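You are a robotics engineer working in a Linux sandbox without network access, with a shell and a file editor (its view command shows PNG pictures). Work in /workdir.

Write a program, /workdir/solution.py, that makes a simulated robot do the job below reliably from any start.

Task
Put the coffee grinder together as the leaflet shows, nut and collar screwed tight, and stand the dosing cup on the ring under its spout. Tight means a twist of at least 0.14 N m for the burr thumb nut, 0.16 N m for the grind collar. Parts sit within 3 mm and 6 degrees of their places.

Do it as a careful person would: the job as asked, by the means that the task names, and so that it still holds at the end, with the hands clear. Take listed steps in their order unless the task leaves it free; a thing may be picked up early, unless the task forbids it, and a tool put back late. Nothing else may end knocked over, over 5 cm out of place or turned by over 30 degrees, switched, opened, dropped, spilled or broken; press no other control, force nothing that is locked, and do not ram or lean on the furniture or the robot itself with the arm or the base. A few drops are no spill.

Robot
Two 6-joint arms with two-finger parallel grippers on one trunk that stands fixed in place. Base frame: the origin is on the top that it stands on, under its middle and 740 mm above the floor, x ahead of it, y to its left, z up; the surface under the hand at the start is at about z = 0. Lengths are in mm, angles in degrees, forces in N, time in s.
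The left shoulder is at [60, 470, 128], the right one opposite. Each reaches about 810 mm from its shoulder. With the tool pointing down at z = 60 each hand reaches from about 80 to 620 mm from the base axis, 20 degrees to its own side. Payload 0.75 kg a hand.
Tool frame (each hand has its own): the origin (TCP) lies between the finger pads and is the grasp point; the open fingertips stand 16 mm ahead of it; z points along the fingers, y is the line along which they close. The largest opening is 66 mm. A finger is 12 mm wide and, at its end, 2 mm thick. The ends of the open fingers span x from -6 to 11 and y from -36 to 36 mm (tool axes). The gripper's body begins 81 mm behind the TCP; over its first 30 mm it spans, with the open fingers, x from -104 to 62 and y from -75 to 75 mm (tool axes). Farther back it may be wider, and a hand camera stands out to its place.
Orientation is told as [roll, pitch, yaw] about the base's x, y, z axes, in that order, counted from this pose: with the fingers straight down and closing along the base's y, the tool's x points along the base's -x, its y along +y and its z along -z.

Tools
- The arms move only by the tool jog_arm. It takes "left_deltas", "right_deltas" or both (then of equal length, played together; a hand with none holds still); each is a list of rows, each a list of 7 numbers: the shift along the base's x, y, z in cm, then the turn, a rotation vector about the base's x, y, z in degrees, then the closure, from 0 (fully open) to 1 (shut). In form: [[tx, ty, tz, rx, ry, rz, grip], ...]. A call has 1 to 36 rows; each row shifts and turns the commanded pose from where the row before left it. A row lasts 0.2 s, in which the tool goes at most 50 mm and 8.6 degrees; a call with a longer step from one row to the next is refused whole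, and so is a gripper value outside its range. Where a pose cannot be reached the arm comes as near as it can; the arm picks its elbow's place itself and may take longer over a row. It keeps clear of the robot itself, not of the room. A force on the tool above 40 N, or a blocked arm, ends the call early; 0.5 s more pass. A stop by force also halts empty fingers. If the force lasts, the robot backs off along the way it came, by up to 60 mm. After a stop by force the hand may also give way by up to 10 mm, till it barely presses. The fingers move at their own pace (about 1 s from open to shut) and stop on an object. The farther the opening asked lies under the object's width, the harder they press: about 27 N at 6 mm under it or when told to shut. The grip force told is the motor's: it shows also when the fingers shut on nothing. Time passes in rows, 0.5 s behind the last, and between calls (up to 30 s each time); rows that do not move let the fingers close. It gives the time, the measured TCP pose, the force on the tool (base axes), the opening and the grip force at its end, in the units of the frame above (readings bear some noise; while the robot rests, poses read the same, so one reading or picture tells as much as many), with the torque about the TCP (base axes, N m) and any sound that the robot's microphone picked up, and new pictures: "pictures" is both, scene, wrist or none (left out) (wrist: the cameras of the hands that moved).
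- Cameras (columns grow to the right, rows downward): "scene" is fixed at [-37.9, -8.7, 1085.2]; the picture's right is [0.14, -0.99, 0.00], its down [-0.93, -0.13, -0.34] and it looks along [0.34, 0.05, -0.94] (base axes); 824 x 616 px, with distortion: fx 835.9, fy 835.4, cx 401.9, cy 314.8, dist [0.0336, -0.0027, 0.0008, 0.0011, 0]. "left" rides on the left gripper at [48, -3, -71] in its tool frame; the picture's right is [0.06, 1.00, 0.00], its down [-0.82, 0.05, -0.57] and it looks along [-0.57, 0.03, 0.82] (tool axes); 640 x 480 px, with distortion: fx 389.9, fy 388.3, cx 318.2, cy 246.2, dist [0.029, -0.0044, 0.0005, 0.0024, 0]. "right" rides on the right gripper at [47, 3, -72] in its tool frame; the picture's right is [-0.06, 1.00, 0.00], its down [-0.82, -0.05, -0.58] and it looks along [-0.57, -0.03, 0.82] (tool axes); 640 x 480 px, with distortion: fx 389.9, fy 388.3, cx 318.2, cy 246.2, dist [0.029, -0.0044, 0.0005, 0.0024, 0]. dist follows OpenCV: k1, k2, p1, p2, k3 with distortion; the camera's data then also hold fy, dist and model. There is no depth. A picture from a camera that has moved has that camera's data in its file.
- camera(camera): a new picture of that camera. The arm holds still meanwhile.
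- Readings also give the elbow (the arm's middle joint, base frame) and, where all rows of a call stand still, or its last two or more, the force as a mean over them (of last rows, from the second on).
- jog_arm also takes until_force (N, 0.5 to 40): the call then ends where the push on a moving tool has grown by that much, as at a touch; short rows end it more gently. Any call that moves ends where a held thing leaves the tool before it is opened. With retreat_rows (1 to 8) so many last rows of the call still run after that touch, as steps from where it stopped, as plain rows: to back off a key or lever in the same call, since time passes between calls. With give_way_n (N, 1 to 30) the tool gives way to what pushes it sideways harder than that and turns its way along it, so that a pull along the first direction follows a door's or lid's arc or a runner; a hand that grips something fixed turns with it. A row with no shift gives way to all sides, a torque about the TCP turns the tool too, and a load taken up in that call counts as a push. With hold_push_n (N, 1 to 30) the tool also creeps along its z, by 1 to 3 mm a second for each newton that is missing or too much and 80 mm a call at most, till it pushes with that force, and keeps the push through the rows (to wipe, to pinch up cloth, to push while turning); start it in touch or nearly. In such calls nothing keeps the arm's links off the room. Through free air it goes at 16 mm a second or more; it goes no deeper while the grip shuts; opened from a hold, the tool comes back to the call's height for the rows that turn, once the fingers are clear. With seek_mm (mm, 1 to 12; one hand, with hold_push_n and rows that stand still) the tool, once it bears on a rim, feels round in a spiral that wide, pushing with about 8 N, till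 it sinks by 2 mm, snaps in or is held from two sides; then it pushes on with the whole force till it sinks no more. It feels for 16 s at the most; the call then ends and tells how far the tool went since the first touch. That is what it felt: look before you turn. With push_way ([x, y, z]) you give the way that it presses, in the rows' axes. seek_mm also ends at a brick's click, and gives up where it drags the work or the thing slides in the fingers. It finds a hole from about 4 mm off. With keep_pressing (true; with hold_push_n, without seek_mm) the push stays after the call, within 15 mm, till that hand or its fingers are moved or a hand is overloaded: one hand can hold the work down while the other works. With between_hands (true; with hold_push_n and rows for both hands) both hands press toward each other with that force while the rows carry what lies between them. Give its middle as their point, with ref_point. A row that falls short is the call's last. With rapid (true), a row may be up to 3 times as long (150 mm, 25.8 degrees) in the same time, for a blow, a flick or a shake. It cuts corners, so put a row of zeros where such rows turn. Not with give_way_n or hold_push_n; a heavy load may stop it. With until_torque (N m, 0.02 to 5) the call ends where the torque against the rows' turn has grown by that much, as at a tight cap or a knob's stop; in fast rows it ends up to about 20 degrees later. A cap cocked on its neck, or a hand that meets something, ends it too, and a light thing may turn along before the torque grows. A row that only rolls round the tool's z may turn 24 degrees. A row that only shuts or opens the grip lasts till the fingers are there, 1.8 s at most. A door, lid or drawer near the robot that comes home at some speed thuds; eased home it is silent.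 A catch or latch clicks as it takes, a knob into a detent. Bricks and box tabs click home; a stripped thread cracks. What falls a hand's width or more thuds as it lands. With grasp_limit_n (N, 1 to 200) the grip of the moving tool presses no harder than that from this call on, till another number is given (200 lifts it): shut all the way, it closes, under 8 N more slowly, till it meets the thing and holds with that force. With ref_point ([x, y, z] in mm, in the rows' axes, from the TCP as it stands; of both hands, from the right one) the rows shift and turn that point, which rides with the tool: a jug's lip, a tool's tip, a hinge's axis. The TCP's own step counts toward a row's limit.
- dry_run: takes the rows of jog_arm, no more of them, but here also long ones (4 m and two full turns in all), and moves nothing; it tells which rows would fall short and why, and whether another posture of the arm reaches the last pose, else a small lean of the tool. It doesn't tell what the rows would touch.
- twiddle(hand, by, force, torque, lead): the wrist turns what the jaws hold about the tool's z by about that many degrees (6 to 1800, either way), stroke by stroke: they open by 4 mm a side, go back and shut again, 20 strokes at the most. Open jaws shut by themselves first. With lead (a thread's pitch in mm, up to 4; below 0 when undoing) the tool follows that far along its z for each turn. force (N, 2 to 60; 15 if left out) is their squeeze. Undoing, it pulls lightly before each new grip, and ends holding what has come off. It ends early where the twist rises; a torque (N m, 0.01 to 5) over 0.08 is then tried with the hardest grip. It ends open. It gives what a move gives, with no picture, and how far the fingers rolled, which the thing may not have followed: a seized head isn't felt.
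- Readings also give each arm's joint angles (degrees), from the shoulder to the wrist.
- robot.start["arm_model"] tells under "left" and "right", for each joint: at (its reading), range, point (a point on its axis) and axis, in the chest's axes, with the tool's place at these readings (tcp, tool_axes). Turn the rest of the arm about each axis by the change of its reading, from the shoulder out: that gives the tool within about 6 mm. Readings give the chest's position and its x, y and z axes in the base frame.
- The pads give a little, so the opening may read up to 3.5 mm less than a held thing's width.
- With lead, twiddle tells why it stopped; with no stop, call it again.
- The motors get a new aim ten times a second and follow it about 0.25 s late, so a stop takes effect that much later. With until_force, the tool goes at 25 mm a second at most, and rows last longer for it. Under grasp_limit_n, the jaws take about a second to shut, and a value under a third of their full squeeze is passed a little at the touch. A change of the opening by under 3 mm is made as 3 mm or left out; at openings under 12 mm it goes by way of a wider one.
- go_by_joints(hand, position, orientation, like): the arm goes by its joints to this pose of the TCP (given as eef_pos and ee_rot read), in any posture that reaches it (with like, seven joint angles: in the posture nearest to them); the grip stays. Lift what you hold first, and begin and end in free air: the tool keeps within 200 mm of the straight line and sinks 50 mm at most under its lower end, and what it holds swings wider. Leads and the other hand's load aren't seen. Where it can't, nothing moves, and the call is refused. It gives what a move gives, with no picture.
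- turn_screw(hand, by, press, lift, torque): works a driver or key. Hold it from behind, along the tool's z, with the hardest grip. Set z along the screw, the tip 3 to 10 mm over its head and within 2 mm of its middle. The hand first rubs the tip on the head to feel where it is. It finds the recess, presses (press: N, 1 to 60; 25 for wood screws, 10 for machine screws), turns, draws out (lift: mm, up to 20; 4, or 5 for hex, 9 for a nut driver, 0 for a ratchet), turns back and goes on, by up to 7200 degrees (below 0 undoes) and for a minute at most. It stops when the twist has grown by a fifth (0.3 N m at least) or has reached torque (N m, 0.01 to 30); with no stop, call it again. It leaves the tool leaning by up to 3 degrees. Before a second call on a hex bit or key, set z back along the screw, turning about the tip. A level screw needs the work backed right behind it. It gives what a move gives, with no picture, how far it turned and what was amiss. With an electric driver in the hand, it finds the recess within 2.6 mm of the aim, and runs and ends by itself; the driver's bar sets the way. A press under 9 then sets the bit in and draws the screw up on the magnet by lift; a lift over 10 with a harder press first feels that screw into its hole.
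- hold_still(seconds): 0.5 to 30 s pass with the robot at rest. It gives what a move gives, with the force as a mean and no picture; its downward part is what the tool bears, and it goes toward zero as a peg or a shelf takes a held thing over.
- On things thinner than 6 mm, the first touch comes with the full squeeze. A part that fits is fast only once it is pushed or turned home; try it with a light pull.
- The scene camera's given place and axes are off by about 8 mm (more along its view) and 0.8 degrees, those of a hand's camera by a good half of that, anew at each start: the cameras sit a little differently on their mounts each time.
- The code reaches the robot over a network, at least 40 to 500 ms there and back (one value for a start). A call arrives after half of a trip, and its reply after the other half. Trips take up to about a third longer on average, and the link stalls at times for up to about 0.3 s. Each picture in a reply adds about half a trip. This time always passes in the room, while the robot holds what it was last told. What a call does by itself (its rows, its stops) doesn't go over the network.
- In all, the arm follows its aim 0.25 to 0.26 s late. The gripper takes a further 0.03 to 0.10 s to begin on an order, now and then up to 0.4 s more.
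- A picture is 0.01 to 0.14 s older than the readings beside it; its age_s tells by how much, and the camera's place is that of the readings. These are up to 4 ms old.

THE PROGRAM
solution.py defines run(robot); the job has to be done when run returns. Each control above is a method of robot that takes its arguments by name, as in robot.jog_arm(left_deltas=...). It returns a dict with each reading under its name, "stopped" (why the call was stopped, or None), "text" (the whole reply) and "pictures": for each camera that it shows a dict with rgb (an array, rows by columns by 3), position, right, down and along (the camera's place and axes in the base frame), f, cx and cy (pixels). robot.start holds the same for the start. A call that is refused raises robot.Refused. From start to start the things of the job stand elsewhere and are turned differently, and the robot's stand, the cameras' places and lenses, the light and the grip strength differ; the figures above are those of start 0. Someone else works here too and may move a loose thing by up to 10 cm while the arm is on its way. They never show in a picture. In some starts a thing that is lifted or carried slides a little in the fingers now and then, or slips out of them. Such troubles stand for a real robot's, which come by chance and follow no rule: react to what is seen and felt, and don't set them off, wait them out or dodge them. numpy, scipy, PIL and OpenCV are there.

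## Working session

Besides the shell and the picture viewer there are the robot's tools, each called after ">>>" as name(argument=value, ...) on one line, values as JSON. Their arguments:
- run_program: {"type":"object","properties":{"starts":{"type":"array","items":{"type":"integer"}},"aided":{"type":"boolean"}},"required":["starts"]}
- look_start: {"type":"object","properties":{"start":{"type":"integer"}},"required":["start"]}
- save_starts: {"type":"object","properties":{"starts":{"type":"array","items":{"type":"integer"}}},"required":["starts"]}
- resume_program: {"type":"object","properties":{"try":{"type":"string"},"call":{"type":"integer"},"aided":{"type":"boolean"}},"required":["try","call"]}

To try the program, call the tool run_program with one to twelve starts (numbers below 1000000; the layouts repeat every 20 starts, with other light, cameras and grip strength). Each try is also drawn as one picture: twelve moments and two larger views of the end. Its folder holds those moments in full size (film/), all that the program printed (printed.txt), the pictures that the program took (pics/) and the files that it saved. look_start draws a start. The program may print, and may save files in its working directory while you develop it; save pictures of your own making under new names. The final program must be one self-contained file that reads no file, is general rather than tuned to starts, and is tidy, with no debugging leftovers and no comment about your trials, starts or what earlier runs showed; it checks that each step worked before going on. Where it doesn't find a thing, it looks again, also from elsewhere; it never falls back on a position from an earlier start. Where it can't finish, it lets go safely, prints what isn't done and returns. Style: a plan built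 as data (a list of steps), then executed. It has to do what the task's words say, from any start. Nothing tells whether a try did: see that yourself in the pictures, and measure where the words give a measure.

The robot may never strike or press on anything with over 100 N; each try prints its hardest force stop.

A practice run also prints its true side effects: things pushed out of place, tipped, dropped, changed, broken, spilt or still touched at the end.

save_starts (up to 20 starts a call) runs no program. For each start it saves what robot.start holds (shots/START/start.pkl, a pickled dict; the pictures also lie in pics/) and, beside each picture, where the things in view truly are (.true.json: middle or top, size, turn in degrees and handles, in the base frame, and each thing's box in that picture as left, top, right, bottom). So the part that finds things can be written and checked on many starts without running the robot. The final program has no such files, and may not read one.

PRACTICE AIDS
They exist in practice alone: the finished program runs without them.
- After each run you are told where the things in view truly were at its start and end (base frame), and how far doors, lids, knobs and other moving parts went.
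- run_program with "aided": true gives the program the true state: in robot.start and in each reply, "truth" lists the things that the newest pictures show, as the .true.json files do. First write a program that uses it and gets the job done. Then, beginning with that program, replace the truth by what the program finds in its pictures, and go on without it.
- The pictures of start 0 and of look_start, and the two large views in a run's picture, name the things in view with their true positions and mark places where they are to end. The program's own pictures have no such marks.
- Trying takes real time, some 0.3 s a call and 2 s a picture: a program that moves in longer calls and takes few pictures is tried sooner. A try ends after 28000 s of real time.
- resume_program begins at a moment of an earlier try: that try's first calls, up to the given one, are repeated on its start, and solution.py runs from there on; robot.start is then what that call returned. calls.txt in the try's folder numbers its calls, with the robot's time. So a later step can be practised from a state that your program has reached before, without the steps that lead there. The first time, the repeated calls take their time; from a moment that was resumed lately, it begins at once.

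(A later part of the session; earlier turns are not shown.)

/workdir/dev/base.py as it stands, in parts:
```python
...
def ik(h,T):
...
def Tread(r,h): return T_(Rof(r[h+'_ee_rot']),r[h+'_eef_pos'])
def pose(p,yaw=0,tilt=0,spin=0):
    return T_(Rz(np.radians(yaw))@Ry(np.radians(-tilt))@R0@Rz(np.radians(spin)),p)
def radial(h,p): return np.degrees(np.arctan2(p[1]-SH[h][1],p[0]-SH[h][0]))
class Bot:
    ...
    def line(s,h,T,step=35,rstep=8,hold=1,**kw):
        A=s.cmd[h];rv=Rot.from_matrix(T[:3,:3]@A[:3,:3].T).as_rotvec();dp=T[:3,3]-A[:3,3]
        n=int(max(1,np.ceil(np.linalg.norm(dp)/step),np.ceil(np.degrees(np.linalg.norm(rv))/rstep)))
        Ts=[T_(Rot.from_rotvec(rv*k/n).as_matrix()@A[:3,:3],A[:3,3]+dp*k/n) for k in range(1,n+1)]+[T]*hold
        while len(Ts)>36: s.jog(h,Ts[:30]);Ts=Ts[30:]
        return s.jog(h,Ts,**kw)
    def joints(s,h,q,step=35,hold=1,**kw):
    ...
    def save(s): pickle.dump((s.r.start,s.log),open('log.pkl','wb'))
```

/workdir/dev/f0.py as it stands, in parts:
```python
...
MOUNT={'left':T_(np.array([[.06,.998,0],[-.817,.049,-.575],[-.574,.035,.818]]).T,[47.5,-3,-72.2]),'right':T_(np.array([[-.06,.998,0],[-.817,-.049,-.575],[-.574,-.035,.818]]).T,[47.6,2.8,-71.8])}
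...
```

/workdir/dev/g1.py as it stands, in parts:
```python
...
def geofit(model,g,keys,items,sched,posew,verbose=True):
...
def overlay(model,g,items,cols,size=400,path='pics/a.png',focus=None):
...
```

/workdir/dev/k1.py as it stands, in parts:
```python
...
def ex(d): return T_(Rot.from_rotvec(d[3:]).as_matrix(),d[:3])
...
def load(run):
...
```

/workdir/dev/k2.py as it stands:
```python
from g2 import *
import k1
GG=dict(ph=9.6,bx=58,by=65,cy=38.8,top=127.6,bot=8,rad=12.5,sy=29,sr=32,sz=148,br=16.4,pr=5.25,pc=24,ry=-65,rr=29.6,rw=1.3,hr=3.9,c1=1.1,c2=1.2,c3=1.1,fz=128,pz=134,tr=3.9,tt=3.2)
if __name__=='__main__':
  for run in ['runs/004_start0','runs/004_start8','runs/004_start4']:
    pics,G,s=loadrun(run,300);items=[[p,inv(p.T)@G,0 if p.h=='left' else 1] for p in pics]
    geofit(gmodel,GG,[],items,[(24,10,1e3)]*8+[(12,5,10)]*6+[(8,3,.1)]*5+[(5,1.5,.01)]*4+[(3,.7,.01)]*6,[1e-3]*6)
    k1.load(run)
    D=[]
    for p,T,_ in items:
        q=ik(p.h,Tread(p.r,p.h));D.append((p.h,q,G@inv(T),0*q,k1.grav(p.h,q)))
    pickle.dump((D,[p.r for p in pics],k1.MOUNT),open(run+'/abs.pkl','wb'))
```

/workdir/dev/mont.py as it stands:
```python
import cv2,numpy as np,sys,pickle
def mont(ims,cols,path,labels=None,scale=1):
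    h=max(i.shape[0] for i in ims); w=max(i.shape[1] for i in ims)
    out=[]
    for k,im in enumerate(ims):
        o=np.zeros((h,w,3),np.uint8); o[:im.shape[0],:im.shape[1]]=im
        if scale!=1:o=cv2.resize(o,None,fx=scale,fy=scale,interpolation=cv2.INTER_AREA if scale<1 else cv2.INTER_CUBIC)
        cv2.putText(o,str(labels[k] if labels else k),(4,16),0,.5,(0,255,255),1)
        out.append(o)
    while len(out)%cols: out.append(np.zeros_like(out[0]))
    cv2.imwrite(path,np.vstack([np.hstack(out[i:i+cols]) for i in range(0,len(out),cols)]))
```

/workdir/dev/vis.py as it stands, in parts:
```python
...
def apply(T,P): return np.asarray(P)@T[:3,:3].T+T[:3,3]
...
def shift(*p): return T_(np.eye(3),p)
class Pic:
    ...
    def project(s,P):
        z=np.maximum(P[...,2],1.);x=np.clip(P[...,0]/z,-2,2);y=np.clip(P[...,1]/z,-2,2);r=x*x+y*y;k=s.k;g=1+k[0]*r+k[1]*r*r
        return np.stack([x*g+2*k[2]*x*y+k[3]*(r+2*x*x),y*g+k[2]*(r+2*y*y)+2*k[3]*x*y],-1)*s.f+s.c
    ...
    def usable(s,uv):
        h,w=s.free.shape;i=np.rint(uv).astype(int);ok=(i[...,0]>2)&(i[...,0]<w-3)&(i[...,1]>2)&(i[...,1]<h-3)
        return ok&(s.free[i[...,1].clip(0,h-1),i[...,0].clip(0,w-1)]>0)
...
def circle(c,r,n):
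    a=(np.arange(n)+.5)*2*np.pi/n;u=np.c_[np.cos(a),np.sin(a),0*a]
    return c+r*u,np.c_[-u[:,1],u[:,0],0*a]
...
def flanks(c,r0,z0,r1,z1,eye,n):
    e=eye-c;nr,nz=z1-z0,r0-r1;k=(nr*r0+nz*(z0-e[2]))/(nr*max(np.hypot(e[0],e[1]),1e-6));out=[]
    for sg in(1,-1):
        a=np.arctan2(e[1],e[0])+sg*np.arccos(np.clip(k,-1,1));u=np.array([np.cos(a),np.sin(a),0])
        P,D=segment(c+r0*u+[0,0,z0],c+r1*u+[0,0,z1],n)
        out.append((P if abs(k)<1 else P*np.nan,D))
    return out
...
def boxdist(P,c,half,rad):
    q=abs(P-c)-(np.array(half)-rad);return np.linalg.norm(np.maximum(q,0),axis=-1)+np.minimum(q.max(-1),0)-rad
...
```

```bash
cd /workdir
cat > solution.py <<'E'
import sys;sys.path.insert(0,'/workdir/dev')
from f0 import *
CAL={'left':([-0.4,-0.58,-0.4,3.94,3.24,-0.02],[6.21,0.48,0.77,0.89,0.68,-0.4]),'right':([0.44,0.15,-0.11,-1.77,-1.41,-2.71],[-2.15,2.02,4.68,-0.61,0.05,0.44])}
def toq(h,T):
    o,b=CAL[h];B=shift(*SH[h])@ex(np.r_[b[:3],np.radians(b[3:])])@shift(*-SH[h]);q=ik(h,inv(B)@T)
    return None if q is None else q-np.radians(o)
def run(robot):
    b=Bot(robot);TH=robot.start['truth']
    def clear(T):
        pts=[(x,s*(35+k*.44),16-k) for s in(1,-1) for k in range(0,90,10) for x in(-5-.3*k,10+.2*k)]+[(x,y,z) for x in(-104,-60,0,30,62) for y in(-75,-30,0,30,75) for z in(-81,-120)]+[(55,0,-60)]
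        P=apply(T,np.array(pts,float));d=P[:,2].min()
        for t in TH:
            Q=(P-t['centre'])@Rz(np.radians(t['yaw']));d=min(d,boxdist(Q,0,np.array(t['size'])/2,0).min())
        return d
    def park(h): b.joints(h,ik(h,pose([260,SH[h][1]*.95,280],0)))
    park('left');park('right')
    for h,names in(('right',['hopper lid','burr thumb nut','grind collar','bean hopper','dosing cup','cone burr']),('left',['burr spring','ring burr'])):
        for name in names:
            t=[t for t in TH if t['name']==name][-1];top=np.array([*t['centre'][:2],t['foot_top_z'][1]])
            for tilt,dy in((0,0),(-20,20),(20,-30),(35,30),(48,0)):
                best=None
                for up in(25,40,60,80):
                    for yaw in dy+np.array([0,30,-30,60,-60,90,-90]):
                        T=pose(top,radial(h,top)+yaw,tilt);T[:3,3]+=-T[:3,2]*(up+t['size'][0]*.3)-T[:3,0]*8;q=toq(h,T)
                        if q is None or not .35<q[2]<2.75 or abs(q[3])>1.7 or not .3<q[4]<2.1 or abs(q[5])>2.8 or q[1]>1.15 or min(clear(shift(0,0,z)@T) for z in(0,30,60,100,150))<20:continue
                        best=T;break
                    if best is not None:break
                if best is None:continue
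                def high(T):
                    for z in(190,170,150,130,110):
                        U=T.copy();U[2,3]=max(z,T[2,3]);q=toq(h,U)
                        if q is not None and q[2]>.3 and q[4]<2.15:return q
                b.joints(h,high(best));b.line(h,fk(h,toq(h,best)),hold=3,pictures='wrist');b.log[-1]['name']=name
                b.line(h,fk(h,high(best)))
        park(h)
    h='right';T=pose([300,-300,200],radial(h,[300,-300]));b.joints(h,ik(h,T),pictures='scene')
    for d in [.5]*4+[0]*5+[.05]*25+[-.5]*4+[-.1]*15:
        b.joints(h,ik(h,b.cmd[h])+np.radians(d),hold=1);b.log[-1]['step']=d
    b.save()
E
```

```text
(no output)
```

>>> run_program(starts=[8], aided=true)

```text
start 8: the program crashed; ended at 150 s after 77 calls; force stops 0; side effects: none; picture: runs/005_start8/film.png
truly, at the start (base frame, mm): coffee grinder middle [281.0, 126.0, 85.0], turned -99.0 degrees; burr spring middle [131.0, 157.0, 13.0], turned -73.0 degrees; burr spring middle [420.0, 255.0, 13.0], turned 22.0 degrees; burr spring middle [245.0, 251.0, 13.0], turned 69.0 degrees; cone burr middle [455.0, 39.0, 17.0], turned 112.0 degrees; ring burr middle [219.0, 335.0, 15.0], turned 49.0 degrees; bean hopper middle [473.0, -166.0, 34.0], turned -17.0 degrees; hopper lid middle [192.0, -186.0, 14.0], turned -132.0 degrees; dosing cup middle [336.0, -13.0, 29.0], turned 95.0 degrees; burr thumb nut middle [310.0, -83.0, 8.0], turned 39.0 degrees; grind collar middle [335.0, -178.0, 26.0], turned 108.0 degrees; spring block middle [370.0, 325.0, 8.0], turned -90.0 degrees; grinder leaflet middle [592.0, 385.0, 133.0], turned -88.0 degrees
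truly, at the end (base frame, mm): coffee grinder middle [281.0, 126.0, 85.0], turned -99.0 degrees; burr spring middle [131.0, 157.0, 13.0], turned -73.0 degrees; burr spring middle [420.0, 255.0, 13.0], turned 22.0 degrees; burr spring middle [245.0, 251.0, 13.0], turned 69.0 degrees; cone burr middle [455.0, 39.0, 17.0], turned 112.0 degrees; ring burr middle [219.0, 335.0, 15.0], turned 49.0 degrees; bean hopper middle [473.0, -166.0, 34.0], turned -17.0 degrees; hopper lid middle [192.0, -186.0, 14.0], turned -132.0 degrees; dosing cup middle [336.0, -13.0, 29.0], turned 95.0 degrees; burr thumb nut middle [310.0, -83.0, 8.0], turned 39.0 degrees; grind collar middle [335.0, -178.0, 26.0], turned 108.0 degrees; spring block middle [370.0, 325.0, 8.0], turned -90.0 degrees; grinder leaflet middle [592.0, 385.0, 133.0], turned -88.0 degrees
Traceback (most recent call last):
  File "solution.py", line 33, in run
    b.joints(h,high(best));b.line(h,fk(h,toq(h,best)),hold=3,pictures='wrist');b.log[-1]['name']=name
    ~~~~~~~~^^^^^^^^^^^^^^
  File "/workdir/dev/base.py", line 56, in joints
    Ts=[fk(h,q0+(q-q0)*k/n) for k in range(n+1)]
                 ~^~~
TypeError: unsupported operand type(s) for -: 'NoneType' and 'float'
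```

```bash
cd /workdir; python3 - <<'E'
s=open('solution.py').read()
s=s.replace("U=T.copy();U[2,3]=max(z,T[2,3]);q=toq(h,U)","U=T.copy();U[2,3]=max(z,T[2,3]);q=toq(h,U)").replace("for z in(190,170,150,130,110):","for z in(190,170,150,130,110,0):").replace("if q is not None and q[2]>.3 and q[4]<2.15:return q","if z==0 or q is not None and q[2]>.3 and q[4]<2.15:return q")
s=s.replace("def run(robot):\n    b=Bot(robot);","def run(robot):\n    b=Bot(robot)\n    try:go(robot,b)\n    finally:b.save()\ndef go(robot,b):\n    ")
open('solution.py','w').write(s)
E
```

```text
(no output)
```

>>> run_program(starts=[8], aided=true)

```text
start 8: the program ran to its end; ended at 280 s after 166 calls; force stops 0; side effects: none; picture: runs/006_start8/film.png
truly, at the start (base frame, mm): coffee grinder middle [281.0, 126.0, 85.0], turned -99.0 degrees; burr spring middle [131.0, 157.0, 13.0], turned -73.0 degrees; burr spring middle [420.0, 255.0, 13.0], turned 22.0 degrees; burr spring middle [245.0, 251.0, 13.0], turned 69.0 degrees; cone burr middle [455.0, 39.0, 17.0], turned 112.0 degrees; ring burr middle [219.0, 335.0, 15.0], turned 49.0 degrees; bean hopper middle [473.0, -166.0, 34.0], turned -17.0 degrees; hopper lid middle [192.0, -186.0, 14.0], turned -132.0 degrees; dosing cup middle [336.0, -13.0, 29.0], turned 95.0 degrees; burr thumb nut middle [310.0, -83.0, 8.0], turned 39.0 degrees; grind collar middle [335.0, -178.0, 26.0], turned 108.0 degrees; spring block middle [370.0, 325.0, 8.0], turned -90.0 degrees; grinder leaflet middle [592.0, 385.0, 133.0], turned -88.0 degrees
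truly, at the end (base frame, mm): coffee grinder middle [281.0, 126.0, 85.0], turned -99.0 degrees; burr spring middle [131.0, 157.0, 13.0], turned -73.0 degrees; burr spring middle [420.0, 255.0, 13.0], turned 22.0 degrees; burr spring middle [245.0, 251.0, 13.0], turned 69.0 degrees; cone burr middle [455.0, 39.0, 17.0], turned 112.0 degrees; ring burr middle [219.0, 335.0, 15.0], turned 49.0 degrees; bean hopper middle [473.0, -166.0, 34.0], turned -17.0 degrees; hopper lid middle [238.0, -112.0, 14.0], turned -131.0 degrees; dosing cup middle [336.0, -13.0, 29.0], turned 95.0 degrees; burr thumb nut middle [310.0, -83.0, 8.0], turned 39.0 degrees; grind collar middle [335.0, -178.0, 26.0], turned 108.0 degrees; spring block middle [370.0, 325.0, 8.0], turned -90.0 degrees; grinder leaflet middle [592.0, 385.0, 133.0], turned -88.0 degrees
```

```bash
cd /workdir; python3 -c "
import sys;sys.path.insert(0,'dev')
from vis import *
from mont import *
s,L=pickle.load(open('runs/006_start8/log.pkl','rb'))
S=[l for l in L if 'step' in l];q0=ik('right',Tread(S[0]['r'],'right'))
Q=np.degrees([ik('right',Tread(l['r'],'right'))-q0 for l in S]);print([l['step'] for l in S])
for j in (0,1,2,4):print(j,Q[:,j])
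V=[l for l in L if 'name' in l];print([l['name'][-4:] for l in V])
mont([l['r']['pictures'][l['h']]['rgb'][::-1,::-1,::-1][160:480,170:470] for l in V],8,'pics/a.png',scale=.68)
"
```

```text
[0.5, 0.5, 0.5, 0.5, 0, 0, 0, 0, 0, 0.05, 0.05, 0.05, 0.05, 0.05, 0.05, 0.05, 0.05, 0.05, 0.05, 0.05, 0.05, 0.05, 0.05, 0.05, 0.05, 0.05, 0.05, 0.05, 0.05, 0.05, 0.05, 0.05, 0.05, 0.05, -0.5, -0.5, -0.5, -0.5, -0.1, -0.1, -0.1, -0.1, -0.1, -0.1, -0.1, -0.1, -0.1, -0.1, -0.1, -0.1, -0.1, -0.1, -0.1]
0 [ 0.    0.52  1.12  1.58  1.59  1.59  1.65  1.64  1.65  1.65  1.85  1.77  1.8   1.88  1.87  1.94  2.02  2.03  2.01  2.05  2.11  2.19  2.21  2.28  2.5   2.51  2.52  2.51  2.5   2.53  2.56
  2.59  2.59  2.66  2.44  1.93  1.29  0.91  0.6   0.61  0.45  0.33  0.09 -0.02  0.03 -0.03  0.01 -0.05 -0.16 -0.33 -0.4  -0.43 -0.45]
1 [0.   0.31 0.83 1.2  1.24 1.27 1.27 1.31 1.28 1.35 1.33 1.36 1.62 1.58 1.56 1.62 1.82 1.88 1.87 1.9  1.98 1.92 1.96 2.25 2.22 2.28 2.27 2.31 2.31 2.33 2.54 2.54 2.46 2.88 2.83 2.87 2.81
 2.19 2.16 2.17 2.18 1.76 1.63 1.56 1.56 1.52 1.38 1.34 1.14 1.12 0.98 1.   0.79]
2 [ 0.    0.65  1.02  1.56  1.59  1.6   1.66  1.66  1.73  1.69  1.9   1.89  1.91  1.98  2.04  2.07  2.05  2.07  2.26  2.3   2.27  2.49  2.5   2.54  2.63  2.53  2.57  2.56  2.75  2.77  2.75
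  2.78  2.94  2.89  2.89  2.67  1.88  1.54  1.19  1.12  0.98  0.93  0.87  0.76  0.68  0.45  0.33  0.11  0.13 -0.07 -0.07 -0.21 -0.21]
4 [ 0.    0.41  1.11  1.56  1.6   1.66  1.6   1.65  1.61  1.69  1.58  1.66  1.99  1.94  1.91  1.92  2.21  2.22  2.14  2.18  2.23  2.16  2.21  2.59  2.52  2.65  2.61  2.68  2.6   2.65  2.84
  2.8   2.83  3.26  2.72  2.36  1.93  1.33  1.32  1.08  1.13  0.7   0.59  0.57  0.44  0.42  0.48  0.44  0.23  0.25  0.1   0.02 -0.08]
[' lid', ' lid', ' lid', ' lid', ' lid', ' nut', ' nut', ' nut', ' nut', ' nut', 'llar', 'llar', 'llar', 'llar', 'llar', 'pper', 'pper', 'pper', 'pper', 'pper', ' cup', ' cup', ' cup', ' cup', 'burr', 'burr', 'burr', 'ring', 'ring', 'ring', 'ring', 'burr', 'burr', 'burr', 'burr', 'burr']
```

View /workdir/pics/a.png

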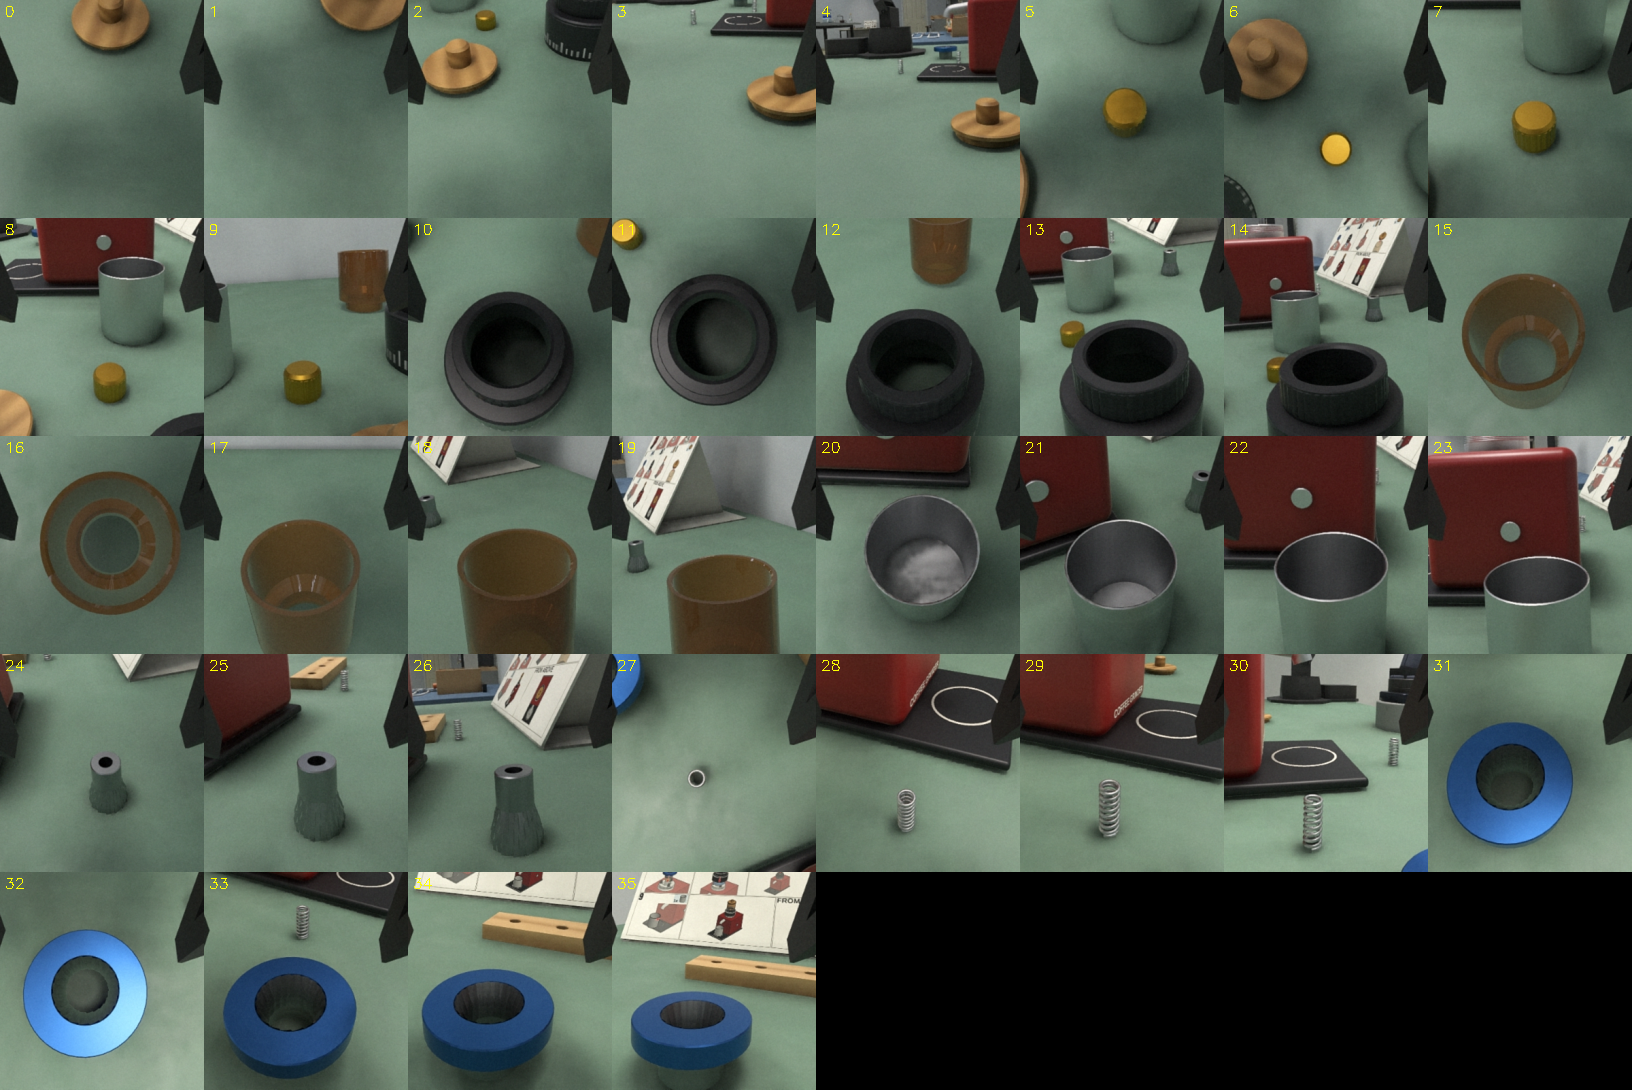

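```bash
cd /workdir
cat > dev/p0.py <<'E'
from f0 import *
from k2 import GG
from g2 import gmodel
CAL={'left':([-0.4,-0.58,-0.4,3.94,3.24,-0.02],[6.21,0.48,0.77,0.89,0.68,-0.4],[-2.72,-5.46,-4.6,-0.06,-1.48,1.67]),'right':([0.44,0.15,-0.11,-1.77,-1.41,-2.71],[-2.15,2.02,4.68,-0.61,0.05,0.44],[-1.98,1.1,-9.63,-0.02,0.66,-0.79])}
tw=lambda b:ex(np.r_[b[:3],np.radians(b[3:])])
def fmask(pic,T,w):
    m=np.ones(pic.rgb.shape[:2],np.uint8)
    for s in(1,-1):
        y=w/2;P=np.array([[-1.1-.363*75,s*(y+7.6),15.6-75],[-1.1,s*y,15.6],[8.8,s*y,15.6],[8.8,s*(y+1.9),15.6],[8.8+.2*60,s*(y+28),15.6-60],[10,s*(y+60),-55]])
        cv2.fillPoly(m,[np.int32(pic.project(apply(T,P)))],0)
    return cv2.erode(m,np.ones((9,9)))
def views():
    out=[]
    for run in('runs/006_start8','runs/004_start8'):
        s,L=pickle.load(open(run+'/log.pkl','rb'))
        for l in L:
            h=l['h'];r=l['r']
            if h not in(r.get('pictures') or{}) or r[h+'_width']<64:continue
            o,b,m=CAL[h];p=Pic(r['pictures'][h]);M=MOUNT[h]@tw(m)
            p.T=shift(*SH[h])@tw(b)@shift(*-SH[h])@fk(h,ik(h,Tread(r,h))+np.radians(o))@M;p.free=fmask(p,inv(M),66);p.truth=r['truth'];p.name=l.get('name');out.append(p)
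    return out
def turned(prof,rims,sides):
    def model(g,eye):
        pr=np.array(eval(prof,dict(g)),float);F={}
        for i in rims:F['r%d'%i]=[circle([0,0,pr[i,1]],pr[i,0],int(16+pr[i,0].round(-1)))] if 0 else [circle([0,0,pr[i,1]],pr[i,0],40)]
        for i in sides:F['s%d'%i]=flanks(np.zeros(3),*pr[i],*pr[i+1],eye,8)
        P=np.vstack([p for v in F.values() for p,d in v]);D=np.vstack([d for v in F.values() for p,d in v]);K=np.concatenate([[k]*len(p) for k,v in F.items() for p,d in v])
        def inside(Q):
            m=np.zeros((400,250),np.uint8);cv2.fillPoly(m,[np.int32(pr*5+[0,5])],1);m=cv2.erode(m,np.ones((3,3)))
            return m[(Q[...,2]*5+5.5).astype(int).clip(0,399),(np.hypot(Q[...,0],Q[...,1])*5+.5).astype(int).clip(0,249)]>0
        return P,D,K,inside
    return model
PARTS={
'burr thumb nut':('[(0,0),(R,0),(R,z1),(r2,15),(0,15)]',[1,2,3],[1],dict(R=10,z1=13.5,r2=8.6)),
'cone burr':('[(h,0),(R,0),(R,z0),(r,z1),(r,34),(h,34)]',[1,4,5],[1,2,3],dict(R=13,z0=3,r=8.5,z1=19,h=4.3)),
'ring burr':('[(h0,0),(r,0),(r,z1),(R,z1),(R,30),(h,30)]',[1,3,4,5,0],[1,3],dict(R=29,r=16,z1=20,h=15.5,h0=13)),
'grind collar':('[(32,0),(R,0),(R,z1),(r,z1),(r,52),(h,52),(h,z2),(32,z2-1)]',[1,2,3,4,5,6],[1,3],dict(R=36.5,z1=36,r=28.5,h=22,z2=36)),
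'bean hopper':('[(h0,0),(r,0),(r,z1),(R,z1),(R,68),(h,68),(h,z1+3)]',[1,3,4,5],[1,3],dict(R=29,r=21,z1=12,h=26.5,h0=15)),
'hopper lid':('[(0,0),(r,0),(r,z1),(R,z1),(R,z2),(k,z2),(k,z3),(k2,28),(0,28)]',[1,3,4,5,6,7],[1,3,5],dict(R=29,r=25,z1=6,z2=11,k=9,z3=27,k2=8)),
'dosing cup':('[(0,0),(r,0),(R,z1),(R,58),(h,58),(h,z2),(0,z2)]',[1,2,3,4,5],[2],dict(R=27,r=25,z1=2,h=26,z2=2)),
}
if __name__=='__main__':
    V=views();rows=[];res={}
    for name in sys.argv[1:] or PARTS:
        prof,rims,sides,g=PARTS[name];model=turned(prof,rims,sides);items=[]
        for p in V:
            t=[t for t in p.truth if t['name']==name]
            if not t or 'box' not in t[0]:continue
            t=t[0];T=inv(p.T)@shift(*t['centre'][:2],0);d=np.linalg.norm(T[:3,3]);uv=p.project(apply(T,[[0,0,t['size'][2]],[0,0,t['size'][2]/2]]))
            if d<330 and p.usable(uv).all():items.append([p,T,0])
        items.sort(key=lambda i:np.linalg.norm(i[1][:3,3]));items=items[:14]
        g=geofit(model,g,[],items,[(12,5,3)]*4+[(8,3,1)]*3,[.1,.1,1e4,1e8,1e8,1e8],0)
        print(name,len(items));g=geofit(model,g,list(g),items,[(8,3,2)]*5+[(6,1.5,2)]*5+[(3,.7,2)]*8,[.1,.1,1e4,1e8,1e8,1e8])
        items.sort(key=lambda i:inv(i[1])[2,3]/np.linalg.norm(i[1][:3,3])+np.linalg.norm(i[1][:3,3])/500)
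        overlay(model,g,items[:2],2,400,'pics/b.png');rows.append(cv2.imread('pics/b.png'))
    mont(rows,2,'pics/a.png')
E
time python3 dev/p0.py
```

```text
Traceback (most recent call last):
  File "/workdir/dev/p0.py", line 52, in <module>
    g=geofit(model,g,[],items,[(12,5,3)]*4+[(8,3,1)]*3,[.1,.1,1e4,1e8,1e8,1e8],0)
  File "/workdir/dev/g1.py", line 4, in geofit
    g=dict(g);ng=max(i[2] for i in items)+1;nk=len(keys);dev=[np.zeros(6) for _ in items]
                 ~~~^^^^^^^^^^^^^^^^^^^^^
ValueError: max() iterable argument is empty

real	0m0.956s
user	0m0.755s
sys	0m0.346s
```

View /workdir/pics/a.png

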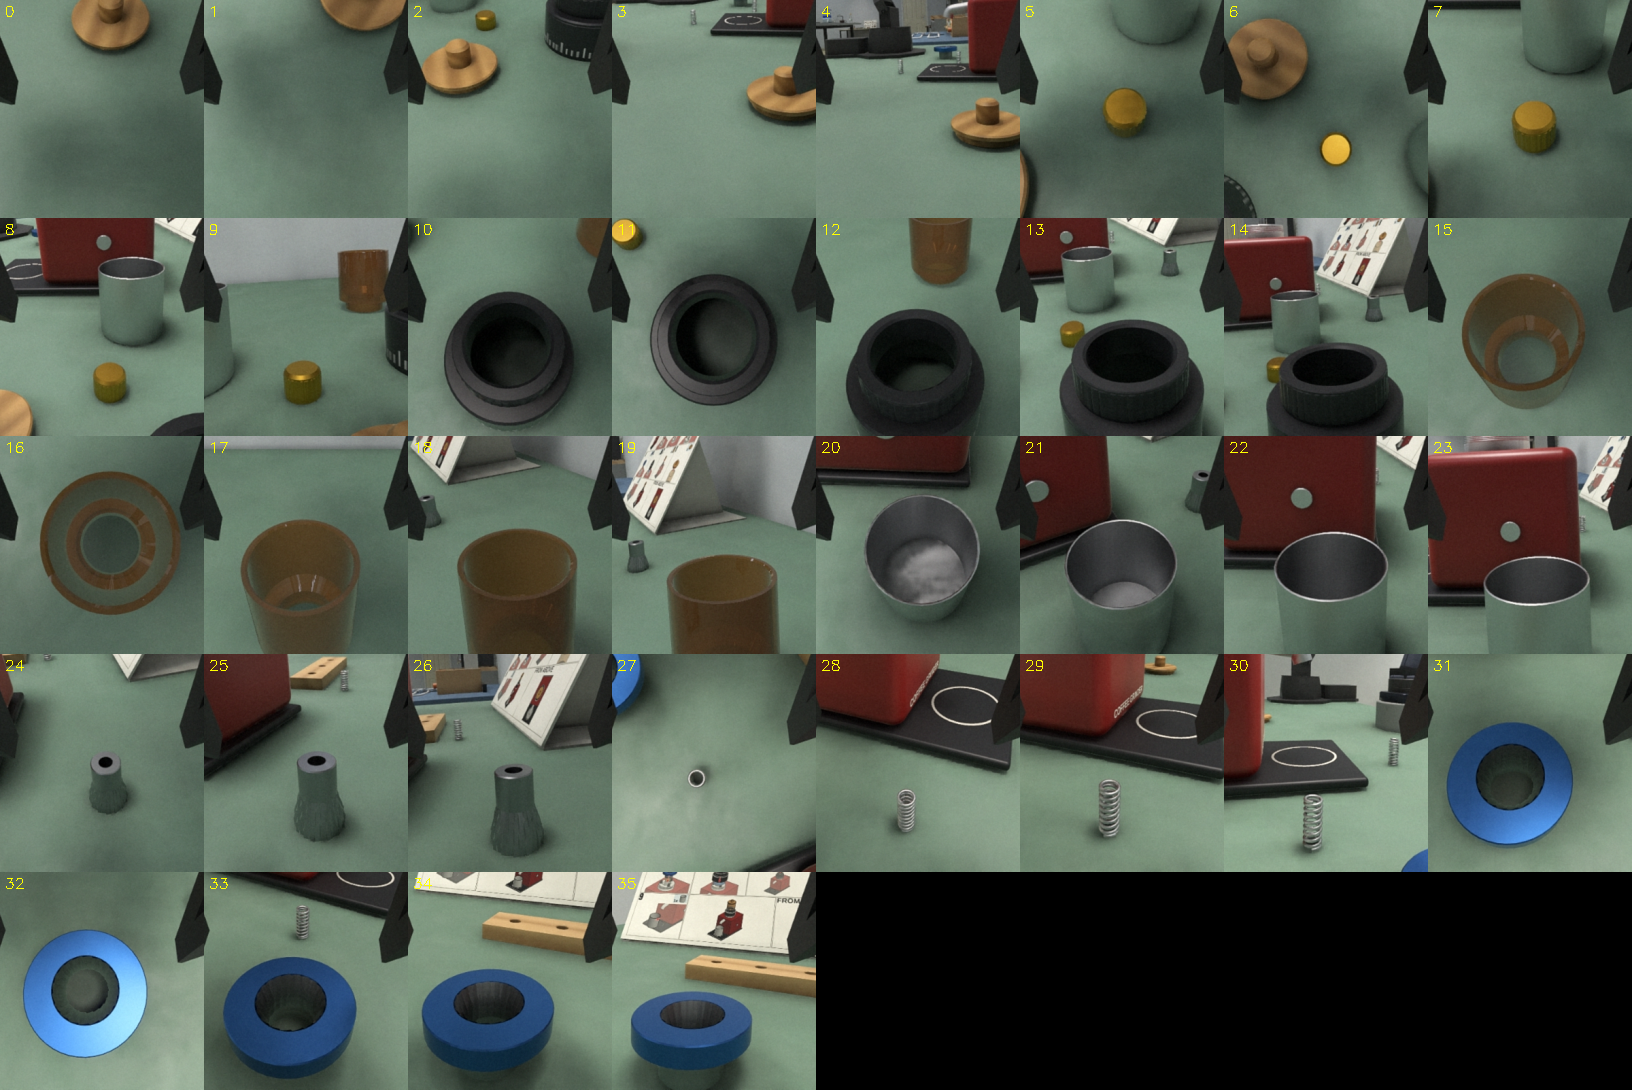

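```bash
cd /workdir; sed -i "s/ or 'box' not in t\[0\]//" dev/p0.py; rm pics/a.png; time python3 dev/p0.py
```

```text
burr thumb nut 12
{'R': 10.06, 'z1': 13.22, 'r2': 8.65}
{'r1': (0.4, 0.77), 'r2': (0.45, 0.74), 'r3': (0.48, 0.72), 's1': (0.41, 0.81)}
cone burr 5
{'R': 12.93, 'z0': 3.4, 'r': 9.08, 'z1': 17.55, 'h': 3.85}
{'r5': (0.4, 0.89), 'r1': (0.54, 0.79), 's1': (0.34, 0.83), 'r4': (0.65, 0.6), 's3': (0.25, 0.86), 's2': (0.26, 0.86)}
ring burr 5
{'R': 28.98, 'r': 15.43, 'z1': 20.5, 'h': 15.97, 'h0': 13.28}
{'r5': (0.43, 0.87), 'r1': (0.43, 0.41), 'r4': (0.63, 0.78), 's3': (0.36, 0.84), 'r3': (0.41, 0.81), 'r0': (0.57, 0.33), 's1': (0.92, 0.12)}
grind collar 6
{'R': 36.27, 'z1': 35.89, 'r': 28.91, 'h': 21.74, 'z2': 33.8}
{'r6': (0.42, 0.66), 'r5': (0.56, 0.75), 's1': (0.59, 0.74), 'r4': (0.7, 0.63), 'r2': (0.48, 0.77), 's3': (0.54, 0.72), 'r3': (0.78, 0.44), 'r1': (0.66, 0.69)}
bean hopper 9
{'R': 28.92, 'r': 20.7, 'z1': 11.69, 'h': 25.88, 'h0': 15.0}
{'r5': (0.67, 0.55), 'r4': (0.52, 0.75), 's3': (0.41, 0.77), 'r1': (0.72, 0.69), 's1': (0.63, 0.7), 'r3': (0.44, 0.55)}
hopper lid 13
{'R': 29.28, 'r': 25.17, 'z1': 11.65, 'z2': 11.99, 'k': 8.91, 'z3': 27.89, 'k2': 9.07}
{'r6': (0.5, 0.64), 'r5': (0.83, 0.72), 'r1': (0.84, 0.36), 's1': (0.86, 0.09), 'r4': (0.55, 0.77), 's3': (0.47, 0.74), 's5': (0.35, 0.77), 'r3': (0.35, 0.8), 'r7': (0.47, 0.67)}
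dosing cup 10
{'R': 26.76, 'r': 26.92, 'z1': -0.08, 'h': 26.74, 'z2': -0.05}
{'r5': (0.71, 0.34), 'r1': (0.68, 0.34), 'r4': (0.5, 0.81), 'r2': (0.7, 0.34), 'r3': (0.51, 0.81), 's2': (0.7, 0.5)}
real	0m5.631s
user	0m5.501s
sys	0m0.344s
```

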